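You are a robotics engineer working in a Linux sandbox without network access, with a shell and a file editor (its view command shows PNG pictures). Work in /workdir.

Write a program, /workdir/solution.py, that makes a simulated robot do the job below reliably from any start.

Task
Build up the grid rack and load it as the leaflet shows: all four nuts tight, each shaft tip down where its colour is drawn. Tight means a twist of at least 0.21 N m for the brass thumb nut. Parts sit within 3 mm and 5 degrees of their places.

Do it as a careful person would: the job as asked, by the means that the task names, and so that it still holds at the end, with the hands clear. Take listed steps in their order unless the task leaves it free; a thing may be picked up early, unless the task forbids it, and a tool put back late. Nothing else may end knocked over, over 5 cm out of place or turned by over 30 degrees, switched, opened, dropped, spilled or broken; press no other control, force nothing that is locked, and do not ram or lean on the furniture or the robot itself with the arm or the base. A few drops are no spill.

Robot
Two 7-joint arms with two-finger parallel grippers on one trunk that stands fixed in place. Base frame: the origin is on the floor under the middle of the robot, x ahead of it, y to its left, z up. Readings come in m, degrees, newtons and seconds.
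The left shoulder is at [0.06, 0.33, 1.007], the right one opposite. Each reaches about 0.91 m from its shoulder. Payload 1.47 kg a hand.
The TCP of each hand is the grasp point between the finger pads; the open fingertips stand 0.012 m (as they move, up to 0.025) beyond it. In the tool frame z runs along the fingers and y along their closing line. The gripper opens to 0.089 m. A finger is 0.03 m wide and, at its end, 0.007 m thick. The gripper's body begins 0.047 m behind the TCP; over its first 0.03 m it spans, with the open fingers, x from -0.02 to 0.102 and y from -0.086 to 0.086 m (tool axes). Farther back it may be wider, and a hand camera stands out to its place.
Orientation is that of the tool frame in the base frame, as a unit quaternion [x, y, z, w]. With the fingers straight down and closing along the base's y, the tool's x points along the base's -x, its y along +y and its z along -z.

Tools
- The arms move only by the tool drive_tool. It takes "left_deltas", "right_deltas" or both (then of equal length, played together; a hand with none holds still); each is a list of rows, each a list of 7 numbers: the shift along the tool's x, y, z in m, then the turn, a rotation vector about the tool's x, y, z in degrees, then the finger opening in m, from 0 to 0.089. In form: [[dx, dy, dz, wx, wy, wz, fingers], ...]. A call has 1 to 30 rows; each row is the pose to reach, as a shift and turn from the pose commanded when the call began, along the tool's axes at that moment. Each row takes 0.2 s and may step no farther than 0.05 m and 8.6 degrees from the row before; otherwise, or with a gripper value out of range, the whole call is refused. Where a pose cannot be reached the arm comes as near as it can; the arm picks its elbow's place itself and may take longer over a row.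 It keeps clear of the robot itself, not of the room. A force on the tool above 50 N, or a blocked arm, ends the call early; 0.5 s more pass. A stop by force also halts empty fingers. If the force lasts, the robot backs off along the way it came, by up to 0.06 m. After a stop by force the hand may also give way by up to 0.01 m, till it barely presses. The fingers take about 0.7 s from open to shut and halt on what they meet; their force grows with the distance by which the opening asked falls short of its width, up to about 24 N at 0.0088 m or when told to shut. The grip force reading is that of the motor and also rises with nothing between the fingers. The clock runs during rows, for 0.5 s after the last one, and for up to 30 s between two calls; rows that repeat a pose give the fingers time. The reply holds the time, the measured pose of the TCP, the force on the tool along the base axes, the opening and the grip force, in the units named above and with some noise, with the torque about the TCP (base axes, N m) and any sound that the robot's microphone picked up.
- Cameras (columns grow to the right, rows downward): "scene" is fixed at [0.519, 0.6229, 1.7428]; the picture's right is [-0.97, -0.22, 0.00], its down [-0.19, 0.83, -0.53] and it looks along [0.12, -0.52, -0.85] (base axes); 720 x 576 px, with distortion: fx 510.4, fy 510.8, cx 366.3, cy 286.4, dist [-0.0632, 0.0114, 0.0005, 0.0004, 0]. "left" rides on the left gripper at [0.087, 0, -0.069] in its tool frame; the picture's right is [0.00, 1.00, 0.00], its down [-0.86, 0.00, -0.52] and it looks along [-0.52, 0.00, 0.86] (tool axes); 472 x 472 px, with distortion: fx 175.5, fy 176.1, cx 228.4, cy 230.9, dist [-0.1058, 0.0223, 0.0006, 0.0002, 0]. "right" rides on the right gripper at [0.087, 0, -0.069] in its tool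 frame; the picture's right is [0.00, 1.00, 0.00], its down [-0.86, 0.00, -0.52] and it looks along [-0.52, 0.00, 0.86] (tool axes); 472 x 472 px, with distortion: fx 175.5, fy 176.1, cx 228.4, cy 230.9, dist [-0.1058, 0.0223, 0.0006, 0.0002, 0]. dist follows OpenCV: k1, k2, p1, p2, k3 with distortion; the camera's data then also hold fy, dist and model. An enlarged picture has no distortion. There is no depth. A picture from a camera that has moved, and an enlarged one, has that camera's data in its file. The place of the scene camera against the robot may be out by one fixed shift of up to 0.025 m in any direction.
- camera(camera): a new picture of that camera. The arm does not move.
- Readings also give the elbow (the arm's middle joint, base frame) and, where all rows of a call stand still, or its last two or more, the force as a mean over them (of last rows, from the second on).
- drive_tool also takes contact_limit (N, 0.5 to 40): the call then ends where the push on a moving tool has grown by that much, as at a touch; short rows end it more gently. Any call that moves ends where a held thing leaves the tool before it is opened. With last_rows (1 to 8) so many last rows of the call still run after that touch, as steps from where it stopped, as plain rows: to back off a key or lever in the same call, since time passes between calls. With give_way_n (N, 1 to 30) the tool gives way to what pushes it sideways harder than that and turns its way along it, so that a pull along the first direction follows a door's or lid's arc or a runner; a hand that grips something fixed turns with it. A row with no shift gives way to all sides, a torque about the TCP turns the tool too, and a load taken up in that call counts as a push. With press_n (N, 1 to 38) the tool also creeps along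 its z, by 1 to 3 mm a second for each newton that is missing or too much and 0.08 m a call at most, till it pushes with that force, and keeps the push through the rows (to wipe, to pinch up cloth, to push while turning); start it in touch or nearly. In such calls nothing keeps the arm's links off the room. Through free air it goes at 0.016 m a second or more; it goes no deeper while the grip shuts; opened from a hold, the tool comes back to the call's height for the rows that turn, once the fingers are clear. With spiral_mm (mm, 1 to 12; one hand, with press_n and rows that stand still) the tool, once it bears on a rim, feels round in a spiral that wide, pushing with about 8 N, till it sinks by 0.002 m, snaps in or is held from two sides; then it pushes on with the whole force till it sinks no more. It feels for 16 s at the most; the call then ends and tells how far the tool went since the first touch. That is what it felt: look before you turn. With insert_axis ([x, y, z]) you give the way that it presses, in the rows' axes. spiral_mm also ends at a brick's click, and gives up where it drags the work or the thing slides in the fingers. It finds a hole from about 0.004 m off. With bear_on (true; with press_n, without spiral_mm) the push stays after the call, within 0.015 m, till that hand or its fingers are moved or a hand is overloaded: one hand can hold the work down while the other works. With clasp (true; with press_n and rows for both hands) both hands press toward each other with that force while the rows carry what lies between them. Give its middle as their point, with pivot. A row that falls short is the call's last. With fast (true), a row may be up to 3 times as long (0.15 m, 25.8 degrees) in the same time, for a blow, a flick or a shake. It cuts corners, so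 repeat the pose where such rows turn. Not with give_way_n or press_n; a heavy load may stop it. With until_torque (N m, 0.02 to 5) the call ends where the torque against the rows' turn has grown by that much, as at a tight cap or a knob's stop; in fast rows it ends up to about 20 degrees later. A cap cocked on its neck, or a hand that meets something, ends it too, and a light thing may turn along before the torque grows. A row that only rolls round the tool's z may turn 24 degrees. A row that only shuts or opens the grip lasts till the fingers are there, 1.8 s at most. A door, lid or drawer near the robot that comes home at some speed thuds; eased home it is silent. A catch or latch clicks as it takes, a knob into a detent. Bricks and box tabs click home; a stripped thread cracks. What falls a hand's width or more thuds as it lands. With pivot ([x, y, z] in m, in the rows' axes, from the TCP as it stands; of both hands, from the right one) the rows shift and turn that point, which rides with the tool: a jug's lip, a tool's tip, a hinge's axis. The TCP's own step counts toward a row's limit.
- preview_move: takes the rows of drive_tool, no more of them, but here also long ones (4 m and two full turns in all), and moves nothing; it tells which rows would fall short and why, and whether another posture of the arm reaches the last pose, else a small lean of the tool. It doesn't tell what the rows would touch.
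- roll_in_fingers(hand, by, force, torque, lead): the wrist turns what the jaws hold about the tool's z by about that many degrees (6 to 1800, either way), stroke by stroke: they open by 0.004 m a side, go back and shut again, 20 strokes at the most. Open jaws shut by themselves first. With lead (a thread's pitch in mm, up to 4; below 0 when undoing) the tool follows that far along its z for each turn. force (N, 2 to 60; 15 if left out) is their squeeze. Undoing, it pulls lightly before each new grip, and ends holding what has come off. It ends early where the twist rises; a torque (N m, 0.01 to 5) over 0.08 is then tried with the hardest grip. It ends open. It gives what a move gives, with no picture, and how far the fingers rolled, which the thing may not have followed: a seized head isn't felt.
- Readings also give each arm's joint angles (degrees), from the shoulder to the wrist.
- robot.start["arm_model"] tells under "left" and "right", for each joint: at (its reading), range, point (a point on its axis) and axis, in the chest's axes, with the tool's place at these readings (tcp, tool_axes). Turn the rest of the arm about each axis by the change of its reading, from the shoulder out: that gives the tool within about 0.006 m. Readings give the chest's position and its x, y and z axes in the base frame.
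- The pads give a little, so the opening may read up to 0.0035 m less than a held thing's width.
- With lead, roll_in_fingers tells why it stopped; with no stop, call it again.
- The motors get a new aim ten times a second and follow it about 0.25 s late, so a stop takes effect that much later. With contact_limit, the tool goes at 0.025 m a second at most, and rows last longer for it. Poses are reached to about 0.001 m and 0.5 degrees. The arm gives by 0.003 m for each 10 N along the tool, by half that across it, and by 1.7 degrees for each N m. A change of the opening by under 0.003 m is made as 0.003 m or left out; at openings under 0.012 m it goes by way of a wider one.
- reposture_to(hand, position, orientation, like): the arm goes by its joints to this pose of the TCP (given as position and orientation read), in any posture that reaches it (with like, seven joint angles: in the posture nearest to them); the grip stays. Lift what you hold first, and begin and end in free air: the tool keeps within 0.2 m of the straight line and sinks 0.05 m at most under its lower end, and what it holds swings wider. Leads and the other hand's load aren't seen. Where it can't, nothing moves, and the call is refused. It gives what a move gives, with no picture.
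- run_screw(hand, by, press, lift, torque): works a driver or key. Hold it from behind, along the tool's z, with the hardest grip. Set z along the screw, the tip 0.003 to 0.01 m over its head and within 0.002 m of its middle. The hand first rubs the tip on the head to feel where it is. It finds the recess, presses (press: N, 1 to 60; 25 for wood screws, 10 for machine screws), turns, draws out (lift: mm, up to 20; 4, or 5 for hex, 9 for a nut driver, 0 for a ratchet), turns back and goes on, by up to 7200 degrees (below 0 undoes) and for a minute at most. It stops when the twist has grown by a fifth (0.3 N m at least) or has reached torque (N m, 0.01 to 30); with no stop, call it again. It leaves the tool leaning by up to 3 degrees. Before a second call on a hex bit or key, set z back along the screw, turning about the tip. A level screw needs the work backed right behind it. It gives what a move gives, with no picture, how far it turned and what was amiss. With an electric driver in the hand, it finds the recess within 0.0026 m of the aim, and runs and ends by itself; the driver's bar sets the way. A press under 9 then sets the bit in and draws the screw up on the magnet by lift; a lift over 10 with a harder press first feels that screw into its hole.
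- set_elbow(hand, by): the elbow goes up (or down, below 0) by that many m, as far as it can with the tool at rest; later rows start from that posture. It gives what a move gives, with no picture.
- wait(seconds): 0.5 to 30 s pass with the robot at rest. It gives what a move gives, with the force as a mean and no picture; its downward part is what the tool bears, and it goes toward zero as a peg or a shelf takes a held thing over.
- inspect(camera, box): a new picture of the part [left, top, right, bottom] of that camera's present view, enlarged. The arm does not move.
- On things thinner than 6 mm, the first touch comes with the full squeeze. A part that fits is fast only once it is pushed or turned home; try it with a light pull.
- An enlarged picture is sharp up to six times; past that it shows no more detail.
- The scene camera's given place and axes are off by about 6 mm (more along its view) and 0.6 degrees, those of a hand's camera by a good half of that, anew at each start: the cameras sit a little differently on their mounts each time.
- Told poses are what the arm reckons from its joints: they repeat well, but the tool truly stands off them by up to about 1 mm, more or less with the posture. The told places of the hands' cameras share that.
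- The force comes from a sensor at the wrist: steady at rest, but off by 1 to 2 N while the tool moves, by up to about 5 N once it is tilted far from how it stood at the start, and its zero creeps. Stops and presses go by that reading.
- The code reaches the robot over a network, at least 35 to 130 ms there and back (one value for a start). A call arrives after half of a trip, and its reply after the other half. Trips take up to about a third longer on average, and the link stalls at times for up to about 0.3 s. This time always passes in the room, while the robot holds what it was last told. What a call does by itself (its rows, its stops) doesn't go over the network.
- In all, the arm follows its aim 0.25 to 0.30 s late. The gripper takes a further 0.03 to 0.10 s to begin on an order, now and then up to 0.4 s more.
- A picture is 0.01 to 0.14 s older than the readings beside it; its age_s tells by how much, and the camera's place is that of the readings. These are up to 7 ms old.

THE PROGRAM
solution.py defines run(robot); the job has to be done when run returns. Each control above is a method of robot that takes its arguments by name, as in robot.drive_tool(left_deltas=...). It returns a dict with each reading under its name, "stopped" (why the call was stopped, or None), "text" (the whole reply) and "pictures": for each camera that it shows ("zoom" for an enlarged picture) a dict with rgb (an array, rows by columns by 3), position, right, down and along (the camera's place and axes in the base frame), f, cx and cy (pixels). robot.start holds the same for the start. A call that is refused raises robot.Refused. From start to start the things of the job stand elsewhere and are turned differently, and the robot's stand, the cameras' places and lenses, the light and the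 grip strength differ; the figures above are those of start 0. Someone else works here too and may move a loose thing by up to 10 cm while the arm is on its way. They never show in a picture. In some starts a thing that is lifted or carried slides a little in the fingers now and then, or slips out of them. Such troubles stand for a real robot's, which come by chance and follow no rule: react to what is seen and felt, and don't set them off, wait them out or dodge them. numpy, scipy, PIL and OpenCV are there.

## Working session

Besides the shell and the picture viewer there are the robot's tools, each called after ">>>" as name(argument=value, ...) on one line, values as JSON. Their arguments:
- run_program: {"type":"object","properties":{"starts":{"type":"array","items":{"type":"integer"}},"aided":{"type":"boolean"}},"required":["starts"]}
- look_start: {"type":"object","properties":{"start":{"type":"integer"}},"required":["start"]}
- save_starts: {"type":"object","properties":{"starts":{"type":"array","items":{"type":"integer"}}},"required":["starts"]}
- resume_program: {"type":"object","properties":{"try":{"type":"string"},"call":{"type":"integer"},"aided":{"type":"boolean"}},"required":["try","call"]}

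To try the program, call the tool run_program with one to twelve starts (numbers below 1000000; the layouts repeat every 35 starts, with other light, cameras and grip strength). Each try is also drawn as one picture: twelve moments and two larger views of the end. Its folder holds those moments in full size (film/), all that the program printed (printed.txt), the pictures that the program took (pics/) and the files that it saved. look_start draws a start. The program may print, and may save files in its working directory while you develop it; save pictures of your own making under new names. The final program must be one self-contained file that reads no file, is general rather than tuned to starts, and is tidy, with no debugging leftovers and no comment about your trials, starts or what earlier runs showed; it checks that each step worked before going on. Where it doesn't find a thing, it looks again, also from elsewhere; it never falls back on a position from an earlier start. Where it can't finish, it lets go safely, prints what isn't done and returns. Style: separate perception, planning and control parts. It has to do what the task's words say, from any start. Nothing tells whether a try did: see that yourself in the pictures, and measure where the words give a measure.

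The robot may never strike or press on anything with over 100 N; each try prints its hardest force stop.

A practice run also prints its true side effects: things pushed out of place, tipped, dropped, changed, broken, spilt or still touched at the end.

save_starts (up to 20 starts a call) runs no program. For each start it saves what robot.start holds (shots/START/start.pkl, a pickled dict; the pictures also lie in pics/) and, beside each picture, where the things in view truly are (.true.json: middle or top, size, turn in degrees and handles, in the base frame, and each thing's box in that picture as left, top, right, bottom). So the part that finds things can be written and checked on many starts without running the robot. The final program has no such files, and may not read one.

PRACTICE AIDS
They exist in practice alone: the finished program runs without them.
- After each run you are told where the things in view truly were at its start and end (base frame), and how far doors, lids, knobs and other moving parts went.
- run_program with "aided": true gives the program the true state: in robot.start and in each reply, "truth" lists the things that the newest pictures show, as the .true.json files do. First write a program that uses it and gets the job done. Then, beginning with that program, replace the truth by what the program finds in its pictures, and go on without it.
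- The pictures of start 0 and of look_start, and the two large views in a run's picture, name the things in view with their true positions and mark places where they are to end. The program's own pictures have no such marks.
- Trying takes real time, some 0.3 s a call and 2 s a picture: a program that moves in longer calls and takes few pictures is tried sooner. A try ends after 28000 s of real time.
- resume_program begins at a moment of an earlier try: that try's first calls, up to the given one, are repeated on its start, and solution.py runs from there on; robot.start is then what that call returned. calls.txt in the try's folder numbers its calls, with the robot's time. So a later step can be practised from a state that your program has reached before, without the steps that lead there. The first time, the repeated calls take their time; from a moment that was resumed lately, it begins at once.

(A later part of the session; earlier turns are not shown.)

```bash
cd /workdir; sed -n 1,420p src/b_see.py
```

```text
# ---------------------------------------------------------------------------
# Perception
# ---------------------------------------------------------------------------
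# Hue, its spread, the least and the most saturation, and the least brightness.
COLOURS = {"red": (355, 16, 0.5, 1, 0.13), "blue": (222, 20, 0.45, 1, 0.13), "orange": (23, 10, 0.55, 1, 0.13),
           "brass": (48, 13, 0.33, 1, 0.13), "steel": (0, 180, 0, 0.17, 0.3)}


def colour_mask(rgb, name):
    hue, spread, least, most, brightness = COLOURS[name]
    h, s, v = cv2.split(cv2.cvtColor(np.nan_to_num(rgb).astype(np.float32) / 255, cv2.COLOR_RGB2HSV))
    return (np.abs(wrapped(h - hue)) <= spread) & (s >= least) & (s <= most) & (v > brightness)


class View:
    """A picture with its camera's place and colour cast corrected, and the spheres that block its sight."""

    def __init__(self, picture, mount=np.zeros(6), cast=1.0, blockers=None):
        self.rgb = (picture["rgb"] / cast).astype(np.float32)
        axes = np.array([picture["right"], picture["down"], picture["along"]], float).T
        self.told = Pose(np.array(picture["position"], float), Rotation.from_matrix(axes).as_matrix())
        self.focal = np.array([picture["f"], picture.get("fy", picture["f"])], float)
        self.centre = np.array([picture["cx"], picture["cy"]], float) - 0.5
        self.lens = np.array(picture.get("dist", np.zeros(5)), float)
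        self.size = np.array(self.rgb.shape[1::-1])
        self.blockers = blockers
        self.pose = nudged(self.told, mount)

    def project(self, points):
        local = (points - self.pose.p) @ self.pose.R
        depth = np.maximum(local[..., 2], 1e-3)
        x, y = local[..., 0] / depth, local[..., 1] / depth
        k1, k2, p1, p2, k3 = self.lens
        r2 = np.minimum(x * x + y * y, 6.0)
        radial = 1 + r2 * (k1 + r2 * (k2 + r2 * k3))
        return np.stack([x * radial + 2 * p1 * x * y + p2 * (r2 + 2 * x * x),
                         y * radial + 2 * p2 * x * y + p1 * (r2 + 2 * y * y)], -1) * self.focal + self.centre

    def rays(self, pixels):
        flat = cv2.undistortPoints(((pixels - self.centre) / self.focal)[:, None], np.eye(3), self.lens)[:, 0]
        return np.column_stack([flat, np.ones(len(flat))]) @ self.pose.R.T

    def at_height(self, pixels, height):
        """Where the pixels' lines of sight meet level planes."""
        rays = self.rays(pixels)
        return self.pose.p + rays * ((height - self.pose.p[2]) / np.minimum(rays[:, 2], -1e-3))[:, None]

    def scale(self, points):
        """Pixels to the metre at these points."""
        return self.focal[0] / np.maximum((points - self.pose.p) @ self.pose.R[:, 2], 1e-3)

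    def shows(self, points):
        pixels = self.project(points)
        inside = ((pixels > 2) & (pixels < self.size - 3)).all(-1)
        sight, centres = points - self.pose.p, self.blockers[:, :3] - self.pose.p
        share = np.clip(sight @ centres.T / (sight ** 2).sum(1, keepdims=True), 0, 1)
        miss = np.linalg.norm(share[:, :, None] * sight[:, None] - centres, axis=2)
        return inside & (miss > self.blockers[:, 3]).all(1)

    def sample(self, pixels):
        pixels = pixels.astype(np.float32)
        return cv2.remap(self.rgb, pixels[..., 0], pixels[..., 1], cv2.INTER_LINEAR, borderValue=(np.nan,) * 3)

    def only(self, colour):
        """The same view with nothing in it but one colour."""
        view = copy.copy(self)
        view.rgb = cv2.GaussianBlur(np.dstack([colour_mask(self.rgb, colour)] * 3) * np.float32(255), (0, 0), 0.8)
        return view

    def within(self, frame):
        """The same view in the coordinates of another frame."""
        view = copy.copy(self)
        view.pose = compose(inverse(frame), self.pose)
        return view

    def colours(self, points):
        return self.sample(self.project(points)[None])

    def share_of(self, colour, points):
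        """Which part of the points that the view shows has this colour."""
        shown = self.shows(points)
        return colour_mask(self.colours(points), colour)[0][shown].sum() / max(1, shown.sum())

    def from_above(self, centre, half, step):
        """The level plane round centre, redrawn with x down the rows, and each cell's point."""
        x, y = (np.arange(-round(h / step), round(h / step) + 1) * step for h in half)
        points = centre + np.stack(np.meshgrid(x, y, [0.0], indexing="ij"), -1)[:, :, 0]
        return self.sample(self.project(points)), points


# An outline is an array of rows: a point of an edge, and the direction along that edge.
def ring(radius, centre=(0.0, 0.0), z=0.0, count=36):
    turn = np.arange(count) * 2 * np.pi / count
    outward = np.column_stack([np.cos(turn), np.sin(turn), np.zeros(count)])
    return np.hstack([outward * radius + [*centre, z], np.cross(UP, outward)])


def rectangle(half, centre=(0.0, 0.0), counts=(6, 6)):
    rows = []
    for sign in (-1, 1):
        rows += [[x * half[0], sign * half[1], 0, -sign, 0, 0] for x in np.linspace(-0.8, 0.8, counts[0])]
        rows += [[sign * half[0], y * half[1], 0, 0, sign, 0] for y in np.linspace(-0.8, 0.8, counts[1])]
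    return np.array(rows) + [*centre, 0, 0, 0, 0]


def hole(outline):
    return outline * [1, 1, 1, -1, -1, -1]


RACK_OUTLINE = np.vstack([rectangle(PLATE_HALF, counts=(20, 20))]
                         + [hole(rectangle([SQUARE_HALF] * 2, cell)) for cell in CELLS])
PLATE_OUTLINE = np.vstack([rectangle(PLATE_HALF, counts=(24, 24))] + [hole(ring(CELL_RADIUS, cell)) for cell in CELLS]
                          + [hole(ring(CORNER_HOLE_RADIUS, corner, count=16)) for corner in CORNERS])
STUD_OUTLINE = ring(STUD_TOP_RADIUS)
BORE_OUTLINE = ring(SPACER_BORE_RADIUS)
SPACER_OUTLINE = np.vstack([ring(SPACER_RADIUS - 0.0003), ring(SPACER_MOUTH_RADIUS)])
NUT_OUTLINE = np.vstack([ring(NUT_RADIUS - 0.0002), ring(NUT_BORE_RADIUS, count=24)])
CAP_OUTLINE = ring(HEAD_RADIUS, z=-0.003, count=60)
LYING_SPACER_OUTLINE = rectangle((SPACER_LENGTH / 2, SPACER_RADIUS), counts=(24, 6))
NEST_POINTS = rectangle(np.array(NEST_HALF) - 0.004, counts=(12, 12))[:, :3] - UP * NEST_DEPTH


def placed(pose, points):
    return pose.p + points[:, :3] @ pose.R.T


def edge_field(image):
    """Each cell's edge direction with its angle doubled; strong edges have length one."""
    dx, dy = (np.nan_to_num(cv2.Sobel(image, cv2.CV_32F, *order)) / 8 for order in ((0, 1), (1, 0)))
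    xx, yy, xy = (cv2.GaussianBlur(part.sum(2), (0, 0), 0.7) for part in (dx * dx, dy * dy, dx * dy))
    return np.dstack([xx - yy, 2 * xy]) / (xx + yy + 40)[..., None]


def matches(view, outline, centre, half, step, rises=(0.0,), yaws=(0.0,), least=0.3):
    """Upright poses near centre at which the view shows the outline, as (score, pose), best first."""
    reach = int(np.linalg.norm(outline[:, :2], axis=1).max() / step) + 2
    templates = []
    for yaw in yaws:
        cells = np.round(placed(upright([0, 0, 0], yaw), outline)[:, :2] / step).astype(int) + reach
        doubled = 2 * (np.arctan2(outline[:, 4], outline[:, 3]) + np.radians(yaw + 90))
        template = np.zeros((2 * reach + 1, 2 * reach + 1, 2), np.float32)
        np.add.at(template, tuple(cells.T), np.column_stack([np.cos(doubled), np.sin(doubled)]) / len(outline))
        templates.append(template)
    found = []
    for rise in rises:
        image, points = view.from_above(centre + UP * rise, np.array(half) + reach * step, step)
        field = edge_field(image)
        scores = np.array([cv2.matchTemplate(field, template, cv2.TM_CCORR) for template in templates])
        best = scores.max(0)
        peaks = (best > least) & (best == cv2.dilate(best, np.ones((reach, reach), np.uint8)))
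        found += [(best[i, j], upright(points[i + reach, j + reach], yaws[scores[:, i, j].argmax()]))
                  for i, j in zip(*np.nonzero(peaks))]
    return sorted(found, key=lambda match: -match[0])


Edges = namedtuple("Edges", "view points pixels normals sought")


def find_edges(view, outline, pose, reach):
    """The strongest edge within reach across each point of the outline that the view shows."""
    outline = outline[view.shows(placed(pose, outline))]
    if not len(outline):
        return Edges(view, outline[:, :3], np.zeros((0, 2)), np.zeros((0, 2)), 0)
    points = placed(pose, outline)
    pixels = view.project(points)
    tangents = view.project(points + outline[:, 3:] @ pose.R.T * 1e-4) - pixels
    normals = tangents[:, ::-1] * [1, -1] / (np.linalg.norm(tangents, axis=1, keepdims=True) + 1e-9)
    span = max(3.0, reach * np.median(view.scale(points)))
    offsets = np.linspace(-span, span, 2 * int(span * 1.5) + 1)
    profiles = view.sample(pixels[:, None] + normals[:, None] * offsets[:, None])
    slopes = cv2.GaussianBlur(profiles[:, 2:] - profiles[:, :-2], (7, 1), 1.2) / (offsets[2] - offsets[0])
    strength = np.nan_to_num(np.linalg.norm(slopes, axis=2))
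    peak = (np.sqrt(strength) * (1 - 0.4 * (offsets[1:-1] / span) ** 2)).argmax(1)
    top = strength[np.arange(len(peak)), peak]
    weight = np.maximum(0, strength - 0.6 * top[:, None]) * (np.abs(np.arange(len(offsets) - 2) - peak[:, None]) < 5)
    shift = weight @ offsets[1:-1] / (weight.sum(1) + 1e-9)
    good = (top > 3.0) & (peak > 0) & (peak < len(offsets) - 3)
    return Edges(view, outline[good, :3], (pixels + normals * shift[:, None])[good], normals[good], len(outline))


def edge_misses(edges, pose):
    """How far, in metres, the outline at this pose lies from the edges."""
    points = placed(pose, edges.points)
    return ((edges.view.project(points) - edges.pixels) * edges.normals).sum(1) / edges.view.scale(points)


def agreement(found, pose):
    """Which part of the points sought lies on an edge."""
    hits = sum((np.abs(edge_misses(edges, pose)) < 0.0003 + 0.7 / edges.view.scale(pose.p)).sum() for edges in found)
    return hits / max(20, sum(edges.sought for edges in found))


def fit(views, outline, guess, freedom, reach):
    """The pose at which the outline best lies on the views' edges, and how well it does.

    freedom holds how far each of the six coordinates may be off the guess (metres and
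    degrees in the thing's own axes). The outline may be a function of view and pose."""
    freedom = np.array([*freedom[:3], *np.radians(freedom[3:])])
    free = np.eye(6)[freedom > 0] * freedom
    change = np.zeros(len(free))
    for span in np.geomspace(reach, 0.0008, 5):
        pose = nudged(guess, change @ free)
        found = [find_edges(view, outline(view, pose) if callable(outline) else outline, pose, span) for view in views]

        def misses(trial):
            moved = nudged(guess, trial @ free)
            return np.concatenate([edge_misses(edges, moved) * 4 / span for edges in found] + [0.3 * trial])

        change = least_squares(misses, change, bounds=(-1, 1), loss="cauchy", xtol=1e-4, ftol=1e-4).x
    pose = nudged(guess, change @ free)
    return pose, agreement(found, pose)


def find_rack(view, centre, half, rise, yaws):
    """The rack's frame: the plate with square holes that has the orange base round it."""
    for _, pose in matches(view, RACK_OUTLINE, centre, half, 0.003, np.arange(-rise, rise + 0.001, 0.02), yaws)[:12]:
        if view.share_of("orange", placed(pose, NEST_POINTS)) > 0.2:
            pose, quality = fit([view], RACK_OUTLINE, pose, (0.02, 0.02, 0.04, 0, 0, 5), 0.006)
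            if quality > 0.5:
                return pose
    return None


def calibrate(views, rack):
    """One camera's mounting error and the rack's frame from views all round the rack."""
    change = np.zeros(10)
    spread = np.array([0.004] * 3 + [0.008] * 3 + [0.05] * 3 + [0.1])

    def apply(trial):
        for view in views:
            view.pose = nudged(view.told, trial[:6] * spread[:6])
        return nudged(rack, np.insert(trial[6:] * spread[6:], 3, [0, 0]))

    for span in (0.012, 0.008, 0.005, 0.003, 0.002, 0.0015):
        pose = apply(change)
        found = [find_edges(view, RACK_OUTLINE, pose, span) for view in views]

        def misses(trial):
            moved = apply(trial)
            return np.concatenate([edge_misses(edges, moved) * 4 / span for edges in found] + [0.5 * trial])

        change = least_squares(misses, change, loss="cauchy", xtol=1e-5, ftol=1e-5).x
    pose = apply(change)
    return change[:6] * spread[:6], pose, agreement(found, pose)


def colour_cast(views, rack):
    """How one camera tints what is grey, from the rack's lower plate."""
    spots = placed(rack, np.array([(x, y, 0.0) for x in (-0.07, 0.0, 0.07) for y in (-0.04, 0.04)]))
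    colours = np.vstack([view.colours(spots)[0] for view in views])
    return np.nanmedian(colours / (colours.mean(1, keepdims=True) + 1), axis=0)


def blobs(mask, least):
    """The pixels, as columns and rows, of each patch of a mask."""
    count, labels, stats, _ = cv2.connectedComponentsWithStats(mask.astype(np.uint8))
    return [np.argwhere(labels == k)[:, ::-1].astype(float) for k in range(1, count) if stats[k, 4] >= least]


def find_map(view):
    """The leaflet's view from above: the colours of its discs and their pixels, in the order of CELLS."""
    discs = [(colour, patch.mean(0), len(patch))
             for colour in SHAFTS for patch in blobs(colour_mask(view.rgb, colour), 5)]
    cells = np.array(CELLS)
    ends = np.array([(x, y * 0.15) for x in (-0.05, 0, 0.05) for y in (-1, 1)])
    gaps = (cells[:, None] + cells[None]).reshape(-1, 2) / 2
    gaps = gaps[np.linalg.norm(gaps[:, None] - cells, axis=2).min(1) > 0.03]
    for _, middle, area in discs:
        group = sorted((disc for disc in discs if 0.5 < disc[2] / area < 2), key=lambda disc: np.linalg.norm(disc[1] - middle))[:6]
        if len(group) < 6:
            continue
        sights = view.rays(np.array([disc[1] for disc in group]))
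        leftward = unit(np.cross(UP, sights.mean(0)))
        flat = (sights / np.linalg.norm(sights, axis=1, keepdims=True)) @ np.array([np.cross(unit(sights.mean(0)), leftward), leftward]).T
        flat -= flat.mean(0)
        lengthwise = np.linalg.svd(flat)[2][0]
        lengthwise *= np.sign(lengthwise[1])
        order = np.argsort(-flat @ [lengthwise[1], -lengthwise[0]]).reshape(2, 3)
        order = np.take_along_axis(order, np.argsort((flat @ lengthwise)[order], axis=1), 1).ravel()
        pixels = np.array([group[k][1] for k in order])
        warp = cv2.findHomography(cells, pixels)[0]
        if warp is None:
            continue
        at_cells, at_ends, at_gaps = (cv2.perspectiveTransform(spots[None], warp) for spots in (cells, ends, gaps))
        if (np.abs(at_cells - pixels).max() < 0.2 * np.sqrt(area) + 0.3
                and colour_mask(view.sample(at_ends), "orange").mean() > 0.6
                and not any(colour_mask(view.sample(at_gaps), colour).any() for colour in SHAFTS)):
            return [group[k][0] for k in order], pixels
    return None


def leaflet_frame(view, pixels, table):
    """The middle of the leaflet's board, with x up its slope and y to the left, from the map's discs."""
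    rises = np.array(CELLS)[:, 0] * MAP_SCALE * np.sin(np.radians(LEAFLET_SLANT))
    discs = view.at_height(pixels, table + MAP_HEIGHT + rises)
    yaw = heading(np.array(CELLS)[:, 1] @ (discs - discs.mean(0))) - 90
    chart = Pose(discs.mean(0), rotation(UP, yaw) @ rotation([0, 1, 0], -LEAFLET_SLANT))
    return Pose(at(chart, *LEAFLET_MIDDLE_FROM_MAP), chart.R)


def apart(parts):
    """The parts without those that take up the place of an earlier one."""
    def core(part):
        return at(part.pose, 0, 0, -part.kind.stretches[0][1] / 2)

    kept = []
    for part in parts:
        if all(other.kind != part.kind or np.linalg.norm(core(part) - core(other)) > 1.5 * part.kind.stretches[0][2]
               for other in kept):
            kept.append(part)
    return kept


def locate(view, outline, guess, within, rise=0.0):
    """A level, round face that lies within a distance of the guess, or None; rise is its play in height."""
    step = max(np.linalg.norm(outline[:, :2], axis=1).max() / 20, 1 / view.scale(guess))
    rises = np.linspace(-rise, rise, 2 * int(rise / 0.004) + 1) if rise > 0.004 else [0.0]
    found = matches(view, outline, guess, (within, within), step, rises, least=0.4)
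    if not found:
        return None
    return fit([view], outline, found[0][1], (within, within, rise, 0, 0, 0), max(2 * step, 0.001))[0].p


def find_top(view, kind, guess, within, rise=0.0, plugged=False):
    """The middle of an upright part's top face near the guess, or None; plugged if a stud stands out of it."""
    if kind.colour in SHAFTS:
        return locate(view.only(kind.colour), CAP_OUTLINE, guess, within, rise)
    outline = NUT_OUTLINE if kind == NUT else SPACER_OUTLINE
    top = locate(view, outline[:36] if plugged else outline, guess, within, rise)
    if top is None or (kind == NUT and view.share_of("brass", placed(upright(top, 0.0), ring(0.0095))) < 0.5):
        return None
    return top


def plate_outline(view, pose):
    """The grid plate's edges without those whose wall faces the camera and so shows a second edge."""
    toward = (view.pose.p - pose.p) @ pose.R - PLATE_OUTLINE[:, :3]
    return PLATE_OUTLINE[(toward * np.cross(PLATE_OUTLINE[:, 3:], UP)).sum(1) < 0.08 * toward[:, 2]]


def fit_plate(view, guesses):
    """The frame of the grid plate's top face near the first of the guesses that leads to it, or None."""
    best, least = None, 0.35
    for guess in guesses:
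        pose, quality = fit([view], plate_outline, guess, (0.015, 0.015, 0.025, 10, 10, 6), 0.008)
        if quality > least:
            best, least = pose, quality
        if quality > 0.55:
            break
    return best


def find_plate(view, centre, half, rises, slopes=((0, 0),)):
    """The frame of the grid plate's top face, in planes that slope by these angles about x and y."""
    for about_x, about_y in slopes:
        plane = Pose(centre, rotation([1, 0, 0], about_x) @ rotation([0, 1, 0], about_y))
        found = matches(view.within(plane), PLATE_OUTLINE, np.zeros(3), half, 0.004, rises, np.arange(-90, 90, 4))
        pose = fit_plate(view, [compose(plane, pose) for _, pose in found[:2]])
        if pose is not None:
            return pose
    return None


def find_spacers(view, centre, half):
    """The spacers that stand near centre, with their tops at its height."""
    spacers = []
    for _, pose in matches(view, SPACER_OUTLINE, centre, half, 0.001, least=0.6)[:12]:
        pose, _ = fit([view], SPACER_OUTLINE, pose, (0.005, 0.005, 0, 0, 0, 0), 0.002)
        face, bore = (np.median(view.colours(placed(pose, ring(radius)))[0], axis=0) for radius in (0.0083, 0.0035))
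        if face.min() > 0.7 * face.max() and face.min() > 1.5 * bore.max():
            spacers.append(Part(SPACER, pose))
    return apart(spacers)


def find_nuts(view, floor):
    """The nuts that lie flat at the height floor."""
    nuts = []
    for patch in blobs(colour_mask(view.rgb, "brass"), 12):
        spots = view.at_height(patch, floor + NUT_HEIGHT)
        if 0.015 < np.ptp(spots, axis=0).max() < 0.09:
            for _, pose in matches(view, NUT_OUTLINE, spots.mean(0), np.ptp(spots, axis=0)[:2] / 2, 0.001)[:3]:
                pose, quality = fit([view], NUT_OUTLINE, pose, (0.01, 0.01, 0, 0, 0, 0), 0.005)
                if quality > 0.5 and view.share_of("brass", placed(pose, ring(0.0095))) > 0.6:
                    nuts.append(Part(NUT, pose))
    return apart(nuts)


def sideways(view, pose):
    """In a round part's frame: the camera's place, and unit vectors square to the axis toward it and aside."""
    eye = (view.pose.p - pose.p) @ pose.R
    toward = unit(eye * [1, 1, 0] + [1e-9, 0, 0])
    return eye, toward, np.array([-toward[1], toward[0], 0.0])


def flanks(sight, radius, depths):
    """The two straight borders of a round stretch."""
    eye, toward, aside = sight
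    near = min(0.9, radius / (eye @ toward + 1e-9))
    points = radius * (toward * near + np.outer([-1, 1], aside) * np.sqrt(1 - near ** 2))
    points = (points - np.multiply.outer(depths, [UP, UP])).reshape(-1, 3)
    return np.hstack([points, np.tile(UP, (len(points), 1))])


def arc(sight, radius, depth, span=1.0, count=15):
    """The part of a rim that lies on the camera's side, or with a radius below zero on the far side."""
    _, toward, aside = sight
    turn = np.linspace(-span, span, count)[:, None]
    return np.hstack([(toward * np.cos(turn) + aside * np.sin(turn)) * radius - UP * depth,
                      aside * np.cos(turn) - toward * np.sin(turn)])


def head_outline(view, pose):
    """The borders of the colour on a shaft's cap and band."""
    sight = eye, toward, _ = sideways(view, pose)
    radius = SHAFT_BAND[2]
    rows = [flanks(sight, radius, (0.003, 0.005)), arc(sight, radius, SHAFT_CAP[1])]
    if eye[2] > 0.6 * eye @ toward:
        rows.append(arc(sight, -radius, 0.003, 1.3))
    if abs(eye[2]) < 2 * eye @ toward:
        rows += [flanks(sight, radius, np.linspace(*SHAFT_BAND[:2], 7)[1:-1]),
```

```bash
cd /workdir; sed -n 420,650p src/b_see.py
```

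```text
        rows += [flanks(sight, radius, np.linspace(*SHAFT_BAND[:2], 7)[1:-1]),
                 arc(sight, radius, SHAFT_BAND[0]), arc(sight, radius, SHAFT_BAND[1])]
    return np.vstack(rows)


def stem_outline(kind, view, pose):
    """The straight borders of a hanging shaft's or spacer's steel, well under its top."""
    stretches = [(0.03, SPACER_LENGTH, SPACER_RADIUS)] if kind == SPACER else [SHAFT_BODY, SHAFT_NECK, SHAFT_TIP]
    return np.vstack([flanks(sideways(view, pose), radius, np.arange(top + 0.002, bottom - 0.001, 0.002))
                      for top, bottom, radius in stretches])


def bush_outline(kind):
    """The outline of a spacer or a nut, as a function of view and pose."""
    _, length, radius = kind.stretches[0]
    top = NUT_OUTLINE if kind == NUT else SPACER_OUTLINE
    bottom = top - [0, 0, kind.length, 0, 0, 0]
    if kind == NUT:
        bottom = np.vstack([ring(radius, z=-length), ring(NUT_BOSS_RADIUS, z=-kind.length, count=24), bottom[36:]])

    def outline(view, pose):
        sight = eye, toward, _ = sideways(view, pose)
        aside, level_with = eye @ toward, eye[2] + np.array([0.0, length])
        facing = level_with * [1, -1] > 0.2 * aside
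        rows = [face for face, shown in zip((top, bottom), facing) if shown]
        slant = aside / np.hypot(aside, level_with.mean())
        if aside > 1.25 * radius and slant * length > 0.0025:
            rows.append(flanks(sight, radius, np.linspace(0, length, int(slant * length / 0.003) + 3)[1:-1]))
            span = min(1.4, np.arccos(radius / aside))
            rows += [arc(sight, radius, depth, span, 19) for depth, shown in zip((0.0, length), facing) if not shown]
        elif kind == SPACER and eye[2] > 0:
            far_end = ring(SPACER_BORE_RADIUS, z=-length)
            at_mouth = eye + (far_end[:, :3] - eye) * eye[2] / level_with[1]
            rows.append(far_end[np.linalg.norm(at_mouth, axis=1) < 0.9 * SPACER_BORE_RADIUS])
        return np.vstack(rows or [top])

    return outline


def traced(views, kind):
    """The views as a round part is best traced in them, and its outline there."""
    if kind.colour in SHAFTS:
        return [view.only(kind.colour) for view in views], head_outline
    return views, bush_outline(kind)


def likeness(view, part):
    """How well the colours in the view suit a round part, up to one."""
    sight = sideways(view, part.pose)

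    def share(colour, top, bottom, radius):
        points = np.vstack([arc(sight, radius, depth, 0.9, 5) for depth in np.linspace(top, bottom, 7)[1:-1]])
        return colour_mask(view.colours(placed(part.pose, points)), colour).mean()

    if part.kind.colour not in SHAFTS:
        return share(part.kind.colour, *part.kind.stretches[0][:2], 0.6 * part.kind.stretches[0][2])
    band, cap, waist, body = (share(part.kind.colour, *stretch) for stretch in (SHAFT_BAND, SHAFT_CAP, SHAFT_WAIST, SHAFT_BODY))
    return 0.4 * band + 0.3 * cap + 0.15 * (share("steel", *SHAFT_BODY) + share("steel", *SHAFT_TIP)) - waist - body


def refit(view, part):
    """The part where a close view shows it after a small shift, or None."""
    if part.kind == PLATE:
        pose = fit_plate(view, [part.pose])
        return None if pose is None else Part(PLATE, pose)
    if part.lean < 8:
        top = find_top(view, part.kind, part.pose.p, 0.008)
        return None if top is None else Part(part.kind, Pose(top, part.pose.R))
    freedom = (0, 0.01, 0.01, 15, 0, 0) if abs(part.lean - 90) < 45 else (0.008, 0.008, 0, 0, 0, 0)
    pose, quality = fit(*traced([view], part.kind), part.pose, freedom, 0.004)
    return Part(part.kind, pose) if quality > 0.3 else None


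def find_shafts(view, height):
    """The shafts that lie with their axes near this height."""
    found = []
    for kind in SHAFTS.values():
        for patch in blobs(colour_mask(view.rgb, kind.colour), 20):
            spots = view.at_height(patch, height)
            if not 0.03 < np.ptp(spots, axis=0).max() < 0.08:
                continue
            crossing, sight = spots.mean(0), unit(spots.mean(0) - view.pose.p)
            across = heading(np.linalg.svd(spots - crossing, full_matrices=False)[2][0])
            guesses = []
            for axis in [level(across + side + turn) for side in (-90, 90) for turn in range(-30, 31, 10)]:
                parallax = 0.8 * HEAD_RADIUS * (sight @ axis) / np.linalg.norm(np.cross(sight, axis))
                guesses.append(Part(kind, pointing(crossing + axis * (np.mean(SHAFT_BAND[:2]) - parallax), axis)))
            guess = max(guesses, key=lambda shaft: likeness(view, shaft))
            shaft = refit(view, guess) if likeness(view, guess) > 0.3 else None
            if shaft is not None and likeness(view, shaft) > 0.6:
                found.append(shaft)
    return apart(sorted(found, key=lambda shaft: -likeness(view, shaft)))


# A place in a view where a part may lie: points along the line of sight, the depths under
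# the part's top face at which that line may meet its axis, and the ways that axis may point.
Sighting = namedtuple("Sighting", "line depths axes")


def directions(count):
    """Unit vectors spread evenly over all sides, from straight up to straight down."""
    return [level(137.508 * k) * np.sqrt(1 - z * z) + UP * z for k, z in enumerate(np.linspace(1, -1, count))]


def sight_line(view, pixel, table):
    heights = table + np.arange(0.003, 0.235, 0.003)
    return view.at_height(np.tile(pixel, (len(heights), 1)), heights)


def spacer_sightings(view, centre, radius, table):
    """Where a view may show a spacer: as a bar from its side, or as a ring from above."""
    floor, half, found = np.append(centre[:2], table), (radius, radius), []
    for score, pose in matches(view, LYING_SPACER_OUTLINE, floor, half, 0.002, (0.015, 0.045), np.arange(0, 180, 3), 0.4)[:24]:
        normal = np.cross(pose.p - view.pose.p, pose.R[:, 0])
        axes = [rotation(normal, pitch) @ pose.R[:, 0] for pitch in range(-60, 61, 4)]
        found.append((score, Sighting(sight_line(view, view.project(pose.p), table), (SPACER_LENGTH / 2,), axes)))
    for score, pose in matches(view, SPACER_OUTLINE, floor, half, 0.0015, (0.08, 0.11, 0.145), least=0.45)[:24]:
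        if view.share_of("steel", placed(pose, ring(0.0083))) > 0.6:
            found.append((score, Sighting(sight_line(view, view.project(pose.p), table), (0.0,), directions(1000)[:80])))
    kept = []
    for _, sighting in sorted(found, key=lambda entry: -entry[0]):
        if all(other.depths != sighting.depths or np.linalg.norm(other.line[0] - sighting.line[0]) > 0.006 for other in kept):
            kept.append(sighting)
    return kept


def sightings(view, kind, centre, radius, table):
    """Where a view may show a round part, however it lies; the likeliest first."""
    if kind == SPACER:
        return spacer_sightings(view, centre, radius, table)
    depths = (NUT_DISC / 2,) if kind == NUT else (np.mean(SHAFT_BAND[:2]), np.mean(SHAFT_CAP[:2]))
    return [Sighting(sight_line(view, patch.mean(0), table), depths, directions(200))
            for patch in sorted(blobs(colour_mask(view.rgb, kind.colour), 20), key=len, reverse=True)
            if 0.015 < np.ptp(view.at_height(patch, table), axis=0).max() < 0.15]


def edge_support(view, centre):
    """A function that weighs the view's edges for and against an outline at a pose, for each of many shifts."""
    shrink = min(1.0, 1 / (0.0011 * view.scale(centre)))
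    field = edge_field(cv2.resize(view.rgb, None, fx=shrink, fy=shrink, interpolation=cv2.INTER_AREA))

    def support(outline, pose, shifts):
        points = placed(pose, outline)
        tangents = view.project(points + outline[:, 3:] @ pose.R.T * 1e-4) - view.project(points)
        doubled = -2 * np.arctan2(tangents[:, 1], tangents[:, 0])
        pixels = ((view.project(points + shifts[:, None]) + 0.5) * shrink - 0.5).astype(np.float32)
        edges = cv2.remap(field, pixels[..., 0], pixels[..., 1], cv2.INTER_LINEAR)
        return (edges[..., 0] @ np.cos(doubled) + edges[..., 1] @ np.sin(doubled)) - 0.25 * len(outline)

    return support


def best_fits(views, kind, seeds, freedom):
    """The round parts that suit the views, from guesses at the pose; the best first."""
    tinted, outline = traced(views, kind)
    found = []
    for seed in seeds:
        pose, quality = fit(tinted, outline, seed, freedom, 0.003)
        part = Part(kind, pointing(pose.p, pose.R[:, 2]))
        if quality > 0.45 and max(likeness(view, part) for view in views) > 0.5:
            found.append((quality, part))
    return sorted(found, key=lambda entry: -entry[0])


def leading(seeds, count):
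    return [pose for _, pose in sorted(seeds, key=lambda seed: -seed[0])[:count]]


def measure(views, kind, sighting, table):
    """The round parts, lying in any way, that views from several sides may show at a sighting, as (quality, part)."""
    tinted, outline = traced(views, kind)
    centre = sighting.line[len(sighting.line) // 5]
    supports = [edge_support(view, centre) for view in tinted]

    def best_shift(pose, shifts):
        score = sum(support(outline(view, pose), pose, shifts) for view, support in zip(tinted, supports))
        score[pose.p[2] + shifts[:, 2] - max(0.0, pose.R[2, 2]) * kind.length < table - 0.005] = -np.inf
        return score.max(), shifted(pose, shifts[score.argmax()])

    seeds = [best_shift(pointing(centre + axis * depth, axis), sighting.line - centre)
             for axis, depth in itertools.product(sighting.axes, sighting.depths)]
    if kind == NUT:
        seeds = leading(seeds[:len(seeds) // 2], 2) + leading(seeds[len(seeds) // 2:], 2)
    else:
        slides = np.arange(-0.025, 0.0251, 0.001)
        seeds = leading([best_shift(pose, np.outer(slides, pose.R[:, 2])) for pose in leading(seeds, 8)], 3)
    return [(quality, part.reversed() if kind == SPACER and part.lean > 90 else part)
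            for quality, part in best_fits(views, kind, seeds, (0.008, 0.008, 0.012, 20, 20, 0))]


def find_end_on(view, part):
    """An upright part that the view looks down on, with a spacer's lean from the far end of its bore; or None."""
    top, axis = find_top(view, part.kind, part.pose.p, 0.008, 0.012), part.pose.R[:, 2]
    if top is not None and part.kind == SPACER:
        end = locate(view, BORE_OUTLINE, top - axis * SPACER_LENGTH, 0.005)
        axis = None if end is None else unit(top - end)
    return None if top is None or axis is None else Part(part.kind, pointing(top, axis))


def swung(part, tool, reach):
    """The frames that a round part takes on as it swings up to this far between a tool's fingers."""
    closing = tool.R[:, 1]
    across = unit(np.cross(closing, part.pose.R[:, 2]))
    start = Pose(part.pose.p, np.column_stack([across, closing, np.cross(across, closing)]))
    return [turned(start, tool.p, closing, swing) for swing in np.arange(-reach, reach + 0.1, 1.5)]


def best_slides(view, outline, poses, slides):
    """Each pose after the slide that lays the outline best on the view's edges, as (score, pose)."""
    support = edge_support(view, poses[0].p)
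    scores = [support(outline(view, pose), pose, slides) for pose in poses]
    return [(score.max(), shifted(pose, slides[score.argmax()])) for pose, score in zip(poses, scores)]


def find_held(view, part, tool, reach):
    """A round part that may have slid between the fingers of a tool, and swung up to this far; or None."""
    (tinted,), outline = traced([view], part.kind)
    steps = np.arange(-0.018, 0.0181, 0.001)
    slides = np.array(list(itertools.product(steps, (-0.001, 0.0, 0.001), steps))) @ tool.R.T
    seeds = best_slides(tinted, outline, swung(part, tool, reach)[::2], slides)
    found = best_fits([view], part.kind, leading(seeds, 4), (0.006, 0.003, 0.006, 0, min(8, reach), 0))
    return found[0][1] if found else None


def find_swung(view, part, tool):
    """A shaft or spacer that hangs in a tool's fingers, swung as a view from the side shows it; or None."""
    outline, poses = functools.partial(stem_outline, part.kind), swung(part, tool, 45)
    slides = np.outer(np.arange(-0.009, 0.0091, 0.0005), np.cross(tool.R[:, 1], UP))
    _, seed = max(best_slides(view, outline, poses, slides), key=lambda seed: seed[0])
    pose, quality = fit([view], outline, seed, (0.003, 0, 0, 0, 2, 0), 0.0015)
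    return Part(part.kind, pose) if quality > 0.35 else None
```

```bash
cd /workdir; sed -n 1,380p src/e_job.py
```

```text
# ---------------------------------------------------------------------------
# The job
# ---------------------------------------------------------------------------
WORK_AREA = np.array([0.72, 0.0, 0.78])
# Views are given by the swing round the target and the slant from straight down.
CALIBRATION_VIEWS = [(0, 10), (45, 25), (60, 15), (0, 3), (-60, 15), (-45, 25)]
MEASURING_VIEWS = [(50, 28), (-50, 28)]
LOOKOUTS = list(itertools.product((-0.1, 0.12), (-0.52, -0.26, 0.0, 0.26, 0.52)))
PLATE_SLOPES = [(x, y) for y in (0, 9, -9, 20, -20) for x in (0, 9, -9, 18, -18, 27, -27, 36, -36, 45, -45)]
TRIES = 8
NUMERICAL_ERRORS = (ValueError, IndexError, np.linalg.LinAlgError, cv2.error)


class Cell:
    """The robot at its bench: looking round, and keeping track of the things."""

    def __init__(self, robot):
        self.link = Link(robot)
        self.bench = Bench(upright(WORK_AREA, 0.0))
        self.bench.fixtures["unseen"] = [slab(self.bench.rack, (0.3, 0.7), -TABLE_DEPTH, 0.17)]
        self.hands = {side: Hand(self.link, side, self.bench) for side in SIDES}
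        self.models = [hand.model for hand in self.hands.values()]
        self.eyes = {name: Eye(self.link, name, self.hands) for name in (*SIDES, "scene")}
        self.racks = {}
        self.colours = None
        self.blind_spots, self.balked = [], []
        self.seats = None

    def park(self, side):
        hand, aside = self.hands[side], 1 if side == "left" else -1
        rest = tool_at(hand.model.shoulder + [0.32, aside * 0.14, 0.11], aside * 20, 15)
        if np.linalg.norm(hand.pose.p - rest.p) > 0.02:
            hand.travel([rest])

    def use(self, side):
        """The hand of one side, with the other out of its way and the rack as this arm measures it."""
        self.park(opposite(side))
        self.bench.rack = self.racks.get(side, self.bench.rack)
        return self.hands[side]

    def side_of(self, point):
        return "left" if point[1] > 0 else "right"

    def look(self, side, target, radius, swing=0.0, slant=5.0, distance=0.35):
        hand = self.use(side)
        hand.travel([viewpoint(hand.model, target, swing, slant, distance, self.bench)], FULL_OPENING)
        return self.eyes[side].zoom(target, radius)

    def survey(self):
        self.bench.loose = []
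        self.spot_rack()
        for side in reversed(SIDES):
            self.calibrate(side)
            self.scan(side)
            if self.colours is None:
                self.read_leaflet(side)
        if self.colours is None:
            raise Failure("the leaflet could not be read")
        self.bench.enter_holders()
        del self.bench.fixtures["unseen"]

    def spot_rack(self):
        """Finds the rack roughly: with the scene camera, past the parked arms, then with the hands' cameras."""
        def views():
            yield self.eyes["scene"].view()
            for side in SIDES:
                self.park(side)
            yield self.eyes["scene"].view()
            for side in SIDES:
                yield self.look(side, WORK_AREA, 0.4, distance=0.45)

        for view in views():
            rack = find_rack(view, WORK_AREA, (0.25, 0.45), 0.12, np.arange(-44, 45, 4))
            if rack is not None:
                self.bench.rack = rack
                self.bench.fixtures["unseen"] = [slab(rack, (0.25, 0.55), -TABLE_DEPTH, 0.13)]
                return
        raise Failure("the rack was not found")

    def calibrate(self, side):
        """Measures the rack, and how the hand's camera sits, from all round."""
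        rack, views = None, []
        for swing, slant in CALIBRATION_VIEWS:
            views.append(self.look(side, self.bench.rack.p, 0.17, swing, slant))
            rack = rack or find_rack(views[-1], self.bench.rack.p, (0.05, 0.05), 0.04,
                                     heading(self.bench.rack.R[:, 0]) + np.arange(-8, 9, 4))
            self.bench.rack = rack or self.bench.rack
        mount, rack, quality = calibrate(views, self.bench.rack)
        if quality < 0.4:
            raise Failure(f"the {side} camera did not make out the rack")
        eye = self.eyes[side]
        eye.mount, eye.cast = mount, eye.cast * colour_cast(views, rack)
        self.racks[side] = self.bench.rack = rack

    def read_leaflet(self, side):
        """Reads the colours from the leaflet's view from above, and notes where its board stands."""
        eye = self.eyes[side]
        self.look(side, self.bench.at(0.25, -0.1, 0), 0.2, slant=40, distance=0.45)
        for y, x in itertools.product((-0.15, -0.35, 0.05, 0.25, 0.45), (0.25, 0.12)):
            view = eye.zoom(self.bench.at(x, y, 0.02), 0.17)
            found = find_map(view)
            if found:
                view = eye.zoom(view.at_height(found[1], self.bench.table + MAP_HEIGHT).mean(0), 0.07)
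                again = find_map(view)
                if again and again[0] == found[0]:
                    self.colours = again[0]
                    board = leaflet_frame(view, again[1], self.bench.table)
                    self.bench.fixtures["leaflet"] = [slab(board, LEAFLET_HALF, -0.01, 0.004)]
                    return

    def scan(self, side):
        """Looks over the rack and over one side of it for the parts as they are laid out."""
        bench = self.bench
        for y in (0.0, 0.32 if side == "left" else -0.32):
            middle = bench.at(-0.02, y, -0.03)
            view = self.look(side, middle, 0.27, slant=10, distance=0.4)
            bench.enter(find_nuts(view, bench.table))
            if y < 0:
                bench.enter(find_shafts(view, bench.rack.p[2]))
            if y > 0:
                tops = np.append(middle[:2], bench.table + SPACER_STAND_HEIGHT + SPACER_LENGTH)
                bench.enter(find_spacers(view, tops, (0.27, 0.27)))
                plate = find_plate(view, np.append(middle[:2], bench.table), (0.15, 0.15), [PLATE_STAND_HEIGHT + PLATE_THICKNESS])
                bench.loose += [] if plate is None else [Part(PLATE, plate)]

    def examine(self, side, kind, centre, radius):
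        """A part of a kind that is not yet known, lying in any way near centre; or None."""
        bench, first = self.bench, self.look(side, centre, radius)
        if kind == PLATE:
            plate = find_plate(self.eyes[side].view(), centre, (0.14, 0.16), np.arange(-0.03, 0.17, 0.02), PLATE_SLOPES)
            return None if plate is None else Part(PLATE, plate)

        def unexplained(view):
            return [seen for seen in sightings(view, kind, centre, radius, bench.table) if not bench.explains(seen, kind)]

        if not unexplained(first):
            return None
        views = [first] + [self.look(side, centre, radius, swing, slant) for swing, slant in MEASURING_VIEWS]
        for sighting in itertools.chain(*(unexplained(view)[:4] for view in views)):
            part = measure(views, kind, sighting, bench.table)
            if part is not None and bench.admits(part):
                return part
        return None

    def seek(self, kind, near):
        """Looks for a part of a kind, first where it was last and then all over the table; whether it was found."""
        bench = self.bench
        lookouts = sorted((bench.at(x, y, 0) for x, y in LOOKOUTS), key=lambda point: np.linalg.norm((point - near)[:2]))
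        for centre in [np.append(near[:2], bench.rack.p[2]), *lookouts]:
            part = self.examine(self.side_of(centre), kind, centre, 0.18)
            if part is not None:
                bench.loose.insert(0, part)
                return True
        return False

    def seek_lost(self):
        while self.bench.lost:
            part = self.bench.lost[-1]
            self.seek(part.kind, part.middle)
            self.bench.lost.pop()

    def stock(self, kind):
        """The loose parts of a kind, the last found first; looks for one if none is known."""
        if not any(part.kind == kind for part in self.bench.loose) and not self.seek(kind, self.bench.at(0, 0.3, 0)):
            raise Failure(f"no {kind.name} was found")
        return [part for part in self.bench.loose if part.kind == kind]

    def stud_top(self, side, corner):
        """A stud's top as the hand's camera sees it from where it is."""
        guess = self.bench.at(*corner, STUD_HEIGHT)
        top = locate(self.eyes[side].zoom(guess, 0.015), STUD_OUTLINE, guess, 0.004)
        return guess if top is None or np.linalg.norm(top - guess) > 0.004 else top

    def top_near(self, side, kind, guess, within, rise, plugged=False):
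        """The middle of an upright part's top face as the hand's camera sees it from where it is, or None."""
        view = self.eyes[side].zoom(guess, kind.stretches[0][2] + within + 0.005)
        return find_top(view, kind, guess, within, rise, plugged)


class Handler(Cell):
    """Taking loose parts up and setting them down."""

    def balks(self, pose):
        """How often the fingers have failed to get to about this pose."""
        return sum(np.linalg.norm(pose.p - other.p) < 0.015 and angle_between(pose.R, other.R) < 15 for other in self.balked)

    def workable(self, part, grips, onward):
        """One of the first grips that an arm can easily go on from, and its way; onward gives the poses to follow."""
        solids, best, least, rank = self.bench.solids(part), (None, None), 50.0, 0
        for grip in grips[:100]:
            hand = self.hands[grip.side]
            way = [grip.approach, grip.pose, grip.approach, *onward(grip)]
            strain = rank + 15 * self.balks(grip.pose) + hand.model.best_posture(way, solids, hand.joints)[1]
            if strain < least:
                best, least = (grip, way), strain
            rank += np.isfinite(strain)
            if least < rank + 7:
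                break
        return best

    def close_look(self, side, part):
        """The part as the hand's camera sees it from where it is. It counts as lost till it is in the fingers.

        A part that was missed here before, and then found in the same place, is only hidden from this side."""
        eye = self.eyes[side]
        seen = refit(eye.view() if part.kind == PLATE else eye.zoom(part.middle, part.kind.length / 2 + 0.025), part)
        self.bench.loose.remove(part)
        self.bench.lost.append(part)
        if seen is None and all(np.linalg.norm(part.middle - spot) > 0.005 for spot in self.blind_spots):
            self.blind_spots.append(part.middle)
            raise Failure(f"the {part.kind.name} was not where it had been")
        return seen or part

    def grasp(self, part, grip, way):
        """Shuts a hand on a part; gives the hand."""
        hand = self.use(grip.side)
        self.balked.append(grip.pose)
        hand.travel(way, grip.opening)
        seen = self.close_look(grip.side, part)
        change = compose(seen.pose, inverse(part.pose))
        approach, pose = compose(change, grip.approach), compose(change, grip.pose)
        hand.settle(approach, 0.001)
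        if hand.feel_to(pose, 4.0, 0.005) > 0.004 or not hand.shut_on(grip.width):
            hand.fingers(grip.opening)
            hand.float_to(approach, step=0.01)
            raise Failure(f"the fingers missed the {part.kind.name}")
        self.balked.pop()
        self.bench.lost.remove(part)
        hand.hold(part.kind, compose(pose, grip.held))
        return hand

    def pick(self, part, grip, way):
        """Takes a part up and lifts it off what it lies on; gives the hand."""
        hand = self.grasp(part, grip, way)
        axis = hand.load.pose.R[:, 2]
        upright_rod = part.kind not in (NUT, PLATE) and axis[2] > 0.6
        hand.glide(shifted(hand.aim, axis * 0.042 if upright_rod else UP * (0.008 if part.kind == NUT else 0.03)), step=0.008)
        return hand

    def fetch(self, part, choice, onward, sides=SIDES):
        """Picks a part up by one of these holds; where none will do, moves it to a better place instead."""
        models = [self.hands[side].model for side in sides]
        grip, way = self.workable(part, free_grips(models, part, choice, self.bench) if choice else [], onward)
        if grip is None:
            self.rearrange(part)
            raise Failure(f"the {part.kind.name} had to be moved first")
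        return self.pick(part, grip, way)

    def rearrange(self, part):
        """Moves a part to the front of the rack, turned as near as can be to the way it is wanted."""
        pairs = transfers(self.models, part, self.bench)
        downs = {id(grip): down for grip, down in pairs}
        grip, way = self.workable(part, [grip for grip, _ in pairs], lambda grip: [shifted(downs[id(grip)], UP * 0.1), downs[id(grip)]])
        if grip is not None:
            self.put_down(self.pick(part, grip, way), downs[id(grip)], grip.opening)
        elif part.kind == NUT and abs(part.lean - 90) > 75:
            self.drag(part)
        else:
            raise Failure(f"there is no room to take the {part.kind.name}")

    def restore_plate(self, plate):
        """Lifts the grid plate back onto its stand, or slides it there where only outer holes have room."""
        model, stand = self.hands["left"].model, self.bench.plate_stand
        options = [] if stand is None else shifting_grips(model, plate, self.bench)
        grip, way = self.workable(plate, options, lambda grip: [compose(stand, inverse(grip.held))])
        if grip is None:
            raise Failure("there is no room to take the grid plate")
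        if np.linalg.norm(grip.held.p) < 0.04:
            self.unload(self.pick(plate, grip, way))
        else:
            hand = self.grasp(plate, grip, way)
            hand.move(shifted(way[-1], UP * 0.002), step=0.005, angle=2.0, contact_limit=20.0)
            hand.let_go(PLATE_OPENING, UP * 0.05)

    def put_down(self, hand, down, opening):
        hand.carry(shifted(down, UP * 0.015), down)
        hand.feel_to(shifted(down, -UP * 0.004), 3.0, 0.002)
        hand.let_go(opening, UP * 0.05)
        self.seek_lost()

    def bearable(self, drag):
        hand = self.hands[drag.side]
        return hand.model.best_posture([drag.pose, shifted(drag.pose, drag.shift)], self.bench.solids(), hand.joints)[1] < 50

    def drag(self, nut):
        """Presses a fingertip on a nut and draws it to where there is more room."""
        drags = sorted(nut_drags(self.models, nut, self.bench), key=lambda drag: self.balks(drag.pose))
        drag = next(filter(self.bearable, drags), None)
        if drag is None:
            raise Failure("there is no room to move a nut")
        hand = self.use(drag.side)
        self.balked.append(drag.pose)
        hand.travel([shifted(drag.pose, UP * 0.03), drag.pose, shifted(drag.pose, drag.shift)], drag.opening)
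        over = shifted(drag.pose, self.close_look(drag.side, nut).middle - nut.middle + UP * 0.01)
        hand.settle(over, 0.0004)
        hand.feel_to(shifted(over, -UP * 0.016), 3.0, 0.001)
        hand.wipe(drag.shift, 6.0)
        hand.float_to(shifted(hand.pose, UP * 0.033), step=0.01)
        self.seek_lost()

    def measure_held(self, hand):
        """Finds the round part in a hand; whether it lies there about as it was thought to."""
        eye, kind = self.eyes[hand.side], hand.held.kind

        def end_on(part):
            if unit(at(hand.pose, *CAMERA_IN_TOOL) - part.pose.p)[2] < 0.8 or part.lean > 15:
                return None
            return find_end_on(eye.zoom(part.pose.p, kind.stretches[0][2] + 0.012), part)

        seen = None if kind.colour in SHAFTS else end_on(hand.load)
        if seen is None:
            swung_part = self.from_the_side(hand) if kind != NUT and np.linalg.norm(hand.held.pose.p) < 0.04 else None
            guess = swung_part or hand.load
            seen = end_on(guess) if kind.colour in SHAFTS else None
            seen = seen or find_held(eye.zoom((guess.pose.p + hand.pose.p) / 2, 0.06), guess, hand.pose, 0 if swung_part else 45)
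        if seen is None:
            raise Failure(f"the {kind.name} is not seen in the hand")
        thought = hand.load.pose
        hand.hold(kind, seen.pose)
        return np.linalg.norm(seen.pose.p - thought.p) < 0.006 and np.linalg.norm(seen.pose.R[:, 2] - thought.R[:, 2]) < 0.05

    def from_the_side(self, hand):
        """The part that hangs in a hand, swung as the other hand's camera sees it; or None."""
        other = self.hands[opposite(hand.side)]
        post = side_post(other.model, self.bench)
        if np.linalg.norm(other.pose.p - post.p) > 0.02:
            other.travel([post])
        return find_swung(self.eyes[other.side].zoom(hand.load.middle, 0.6 * hand.held.kind.length + 0.01), hand.load, hand.pose)

    def present(self, hand, stations):
        """Brings the load to the first of the stations that suit the way it lies in the fingers when it gets there."""
        for _ in range(3):
            way = stations(hand.held.pose)
            if room(hand.model, stacked(way), hand.opening, self.bench).min() < 0 and self.unload(hand):
                raise Failure("a part had slid too far in the fingers")
            hand.carry(*way)
            if self.measure_held(hand):
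                return
        raise Failure(f"the {hand.held.kind.name} keeps sliding in the fingers")

    def unload(self, hand):
        """Sets what a hand holds down, the grid plate on its stand; whether there was a place for it."""
        if hand.held.kind == PLATE:
            stand, opening = self.bench.plate_stand, PLATE_OPENING
            down = stand and compose(stand, inverse(hand.held.pose))
        else:
            opening = min(FULL_OPENING, hand.opening + 0.016)
            down, _ = set_down(hand.model, hand.load, hand.held.pose, opening, self.bench)
        if down is not None:
            self.put_down(hand, down, opening)
        return down is not None

    def persist(self, step, *arguments):
        """Repeats a step till it succeeds. A part that it fails with twice in the hand is set down and taken anew."""
        stuck = 0
        for tries_left in reversed(range(TRIES)):
            try:
                for hand in self.hands.values():
                    if hand.held and stuck > 1:
                        self.unload(hand)
                return step(*arguments)
            except (Failure, *NUMERICAL_ERRORS) as error:
                if not tries_left:
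                    raise Failure(error) from error
                stuck = stuck + 1 if self.holder() else 0
                self.back_off()
        return None

    def stand_clear(self):
        """Sets down what the hands hold and takes them away from the bench."""
        for _ in range(3):
            with contextlib.suppress(Failure):
                for hand in self.hands.values():
                    if hand.held and not self.unload(hand):
                        hand.feel_to(shifted(hand.pose, -UP * 0.25))
                        hand.let_go(FULL_OPENING, UP * 0.05)
                for side in SIDES:
                    self.park(side)
                return
```

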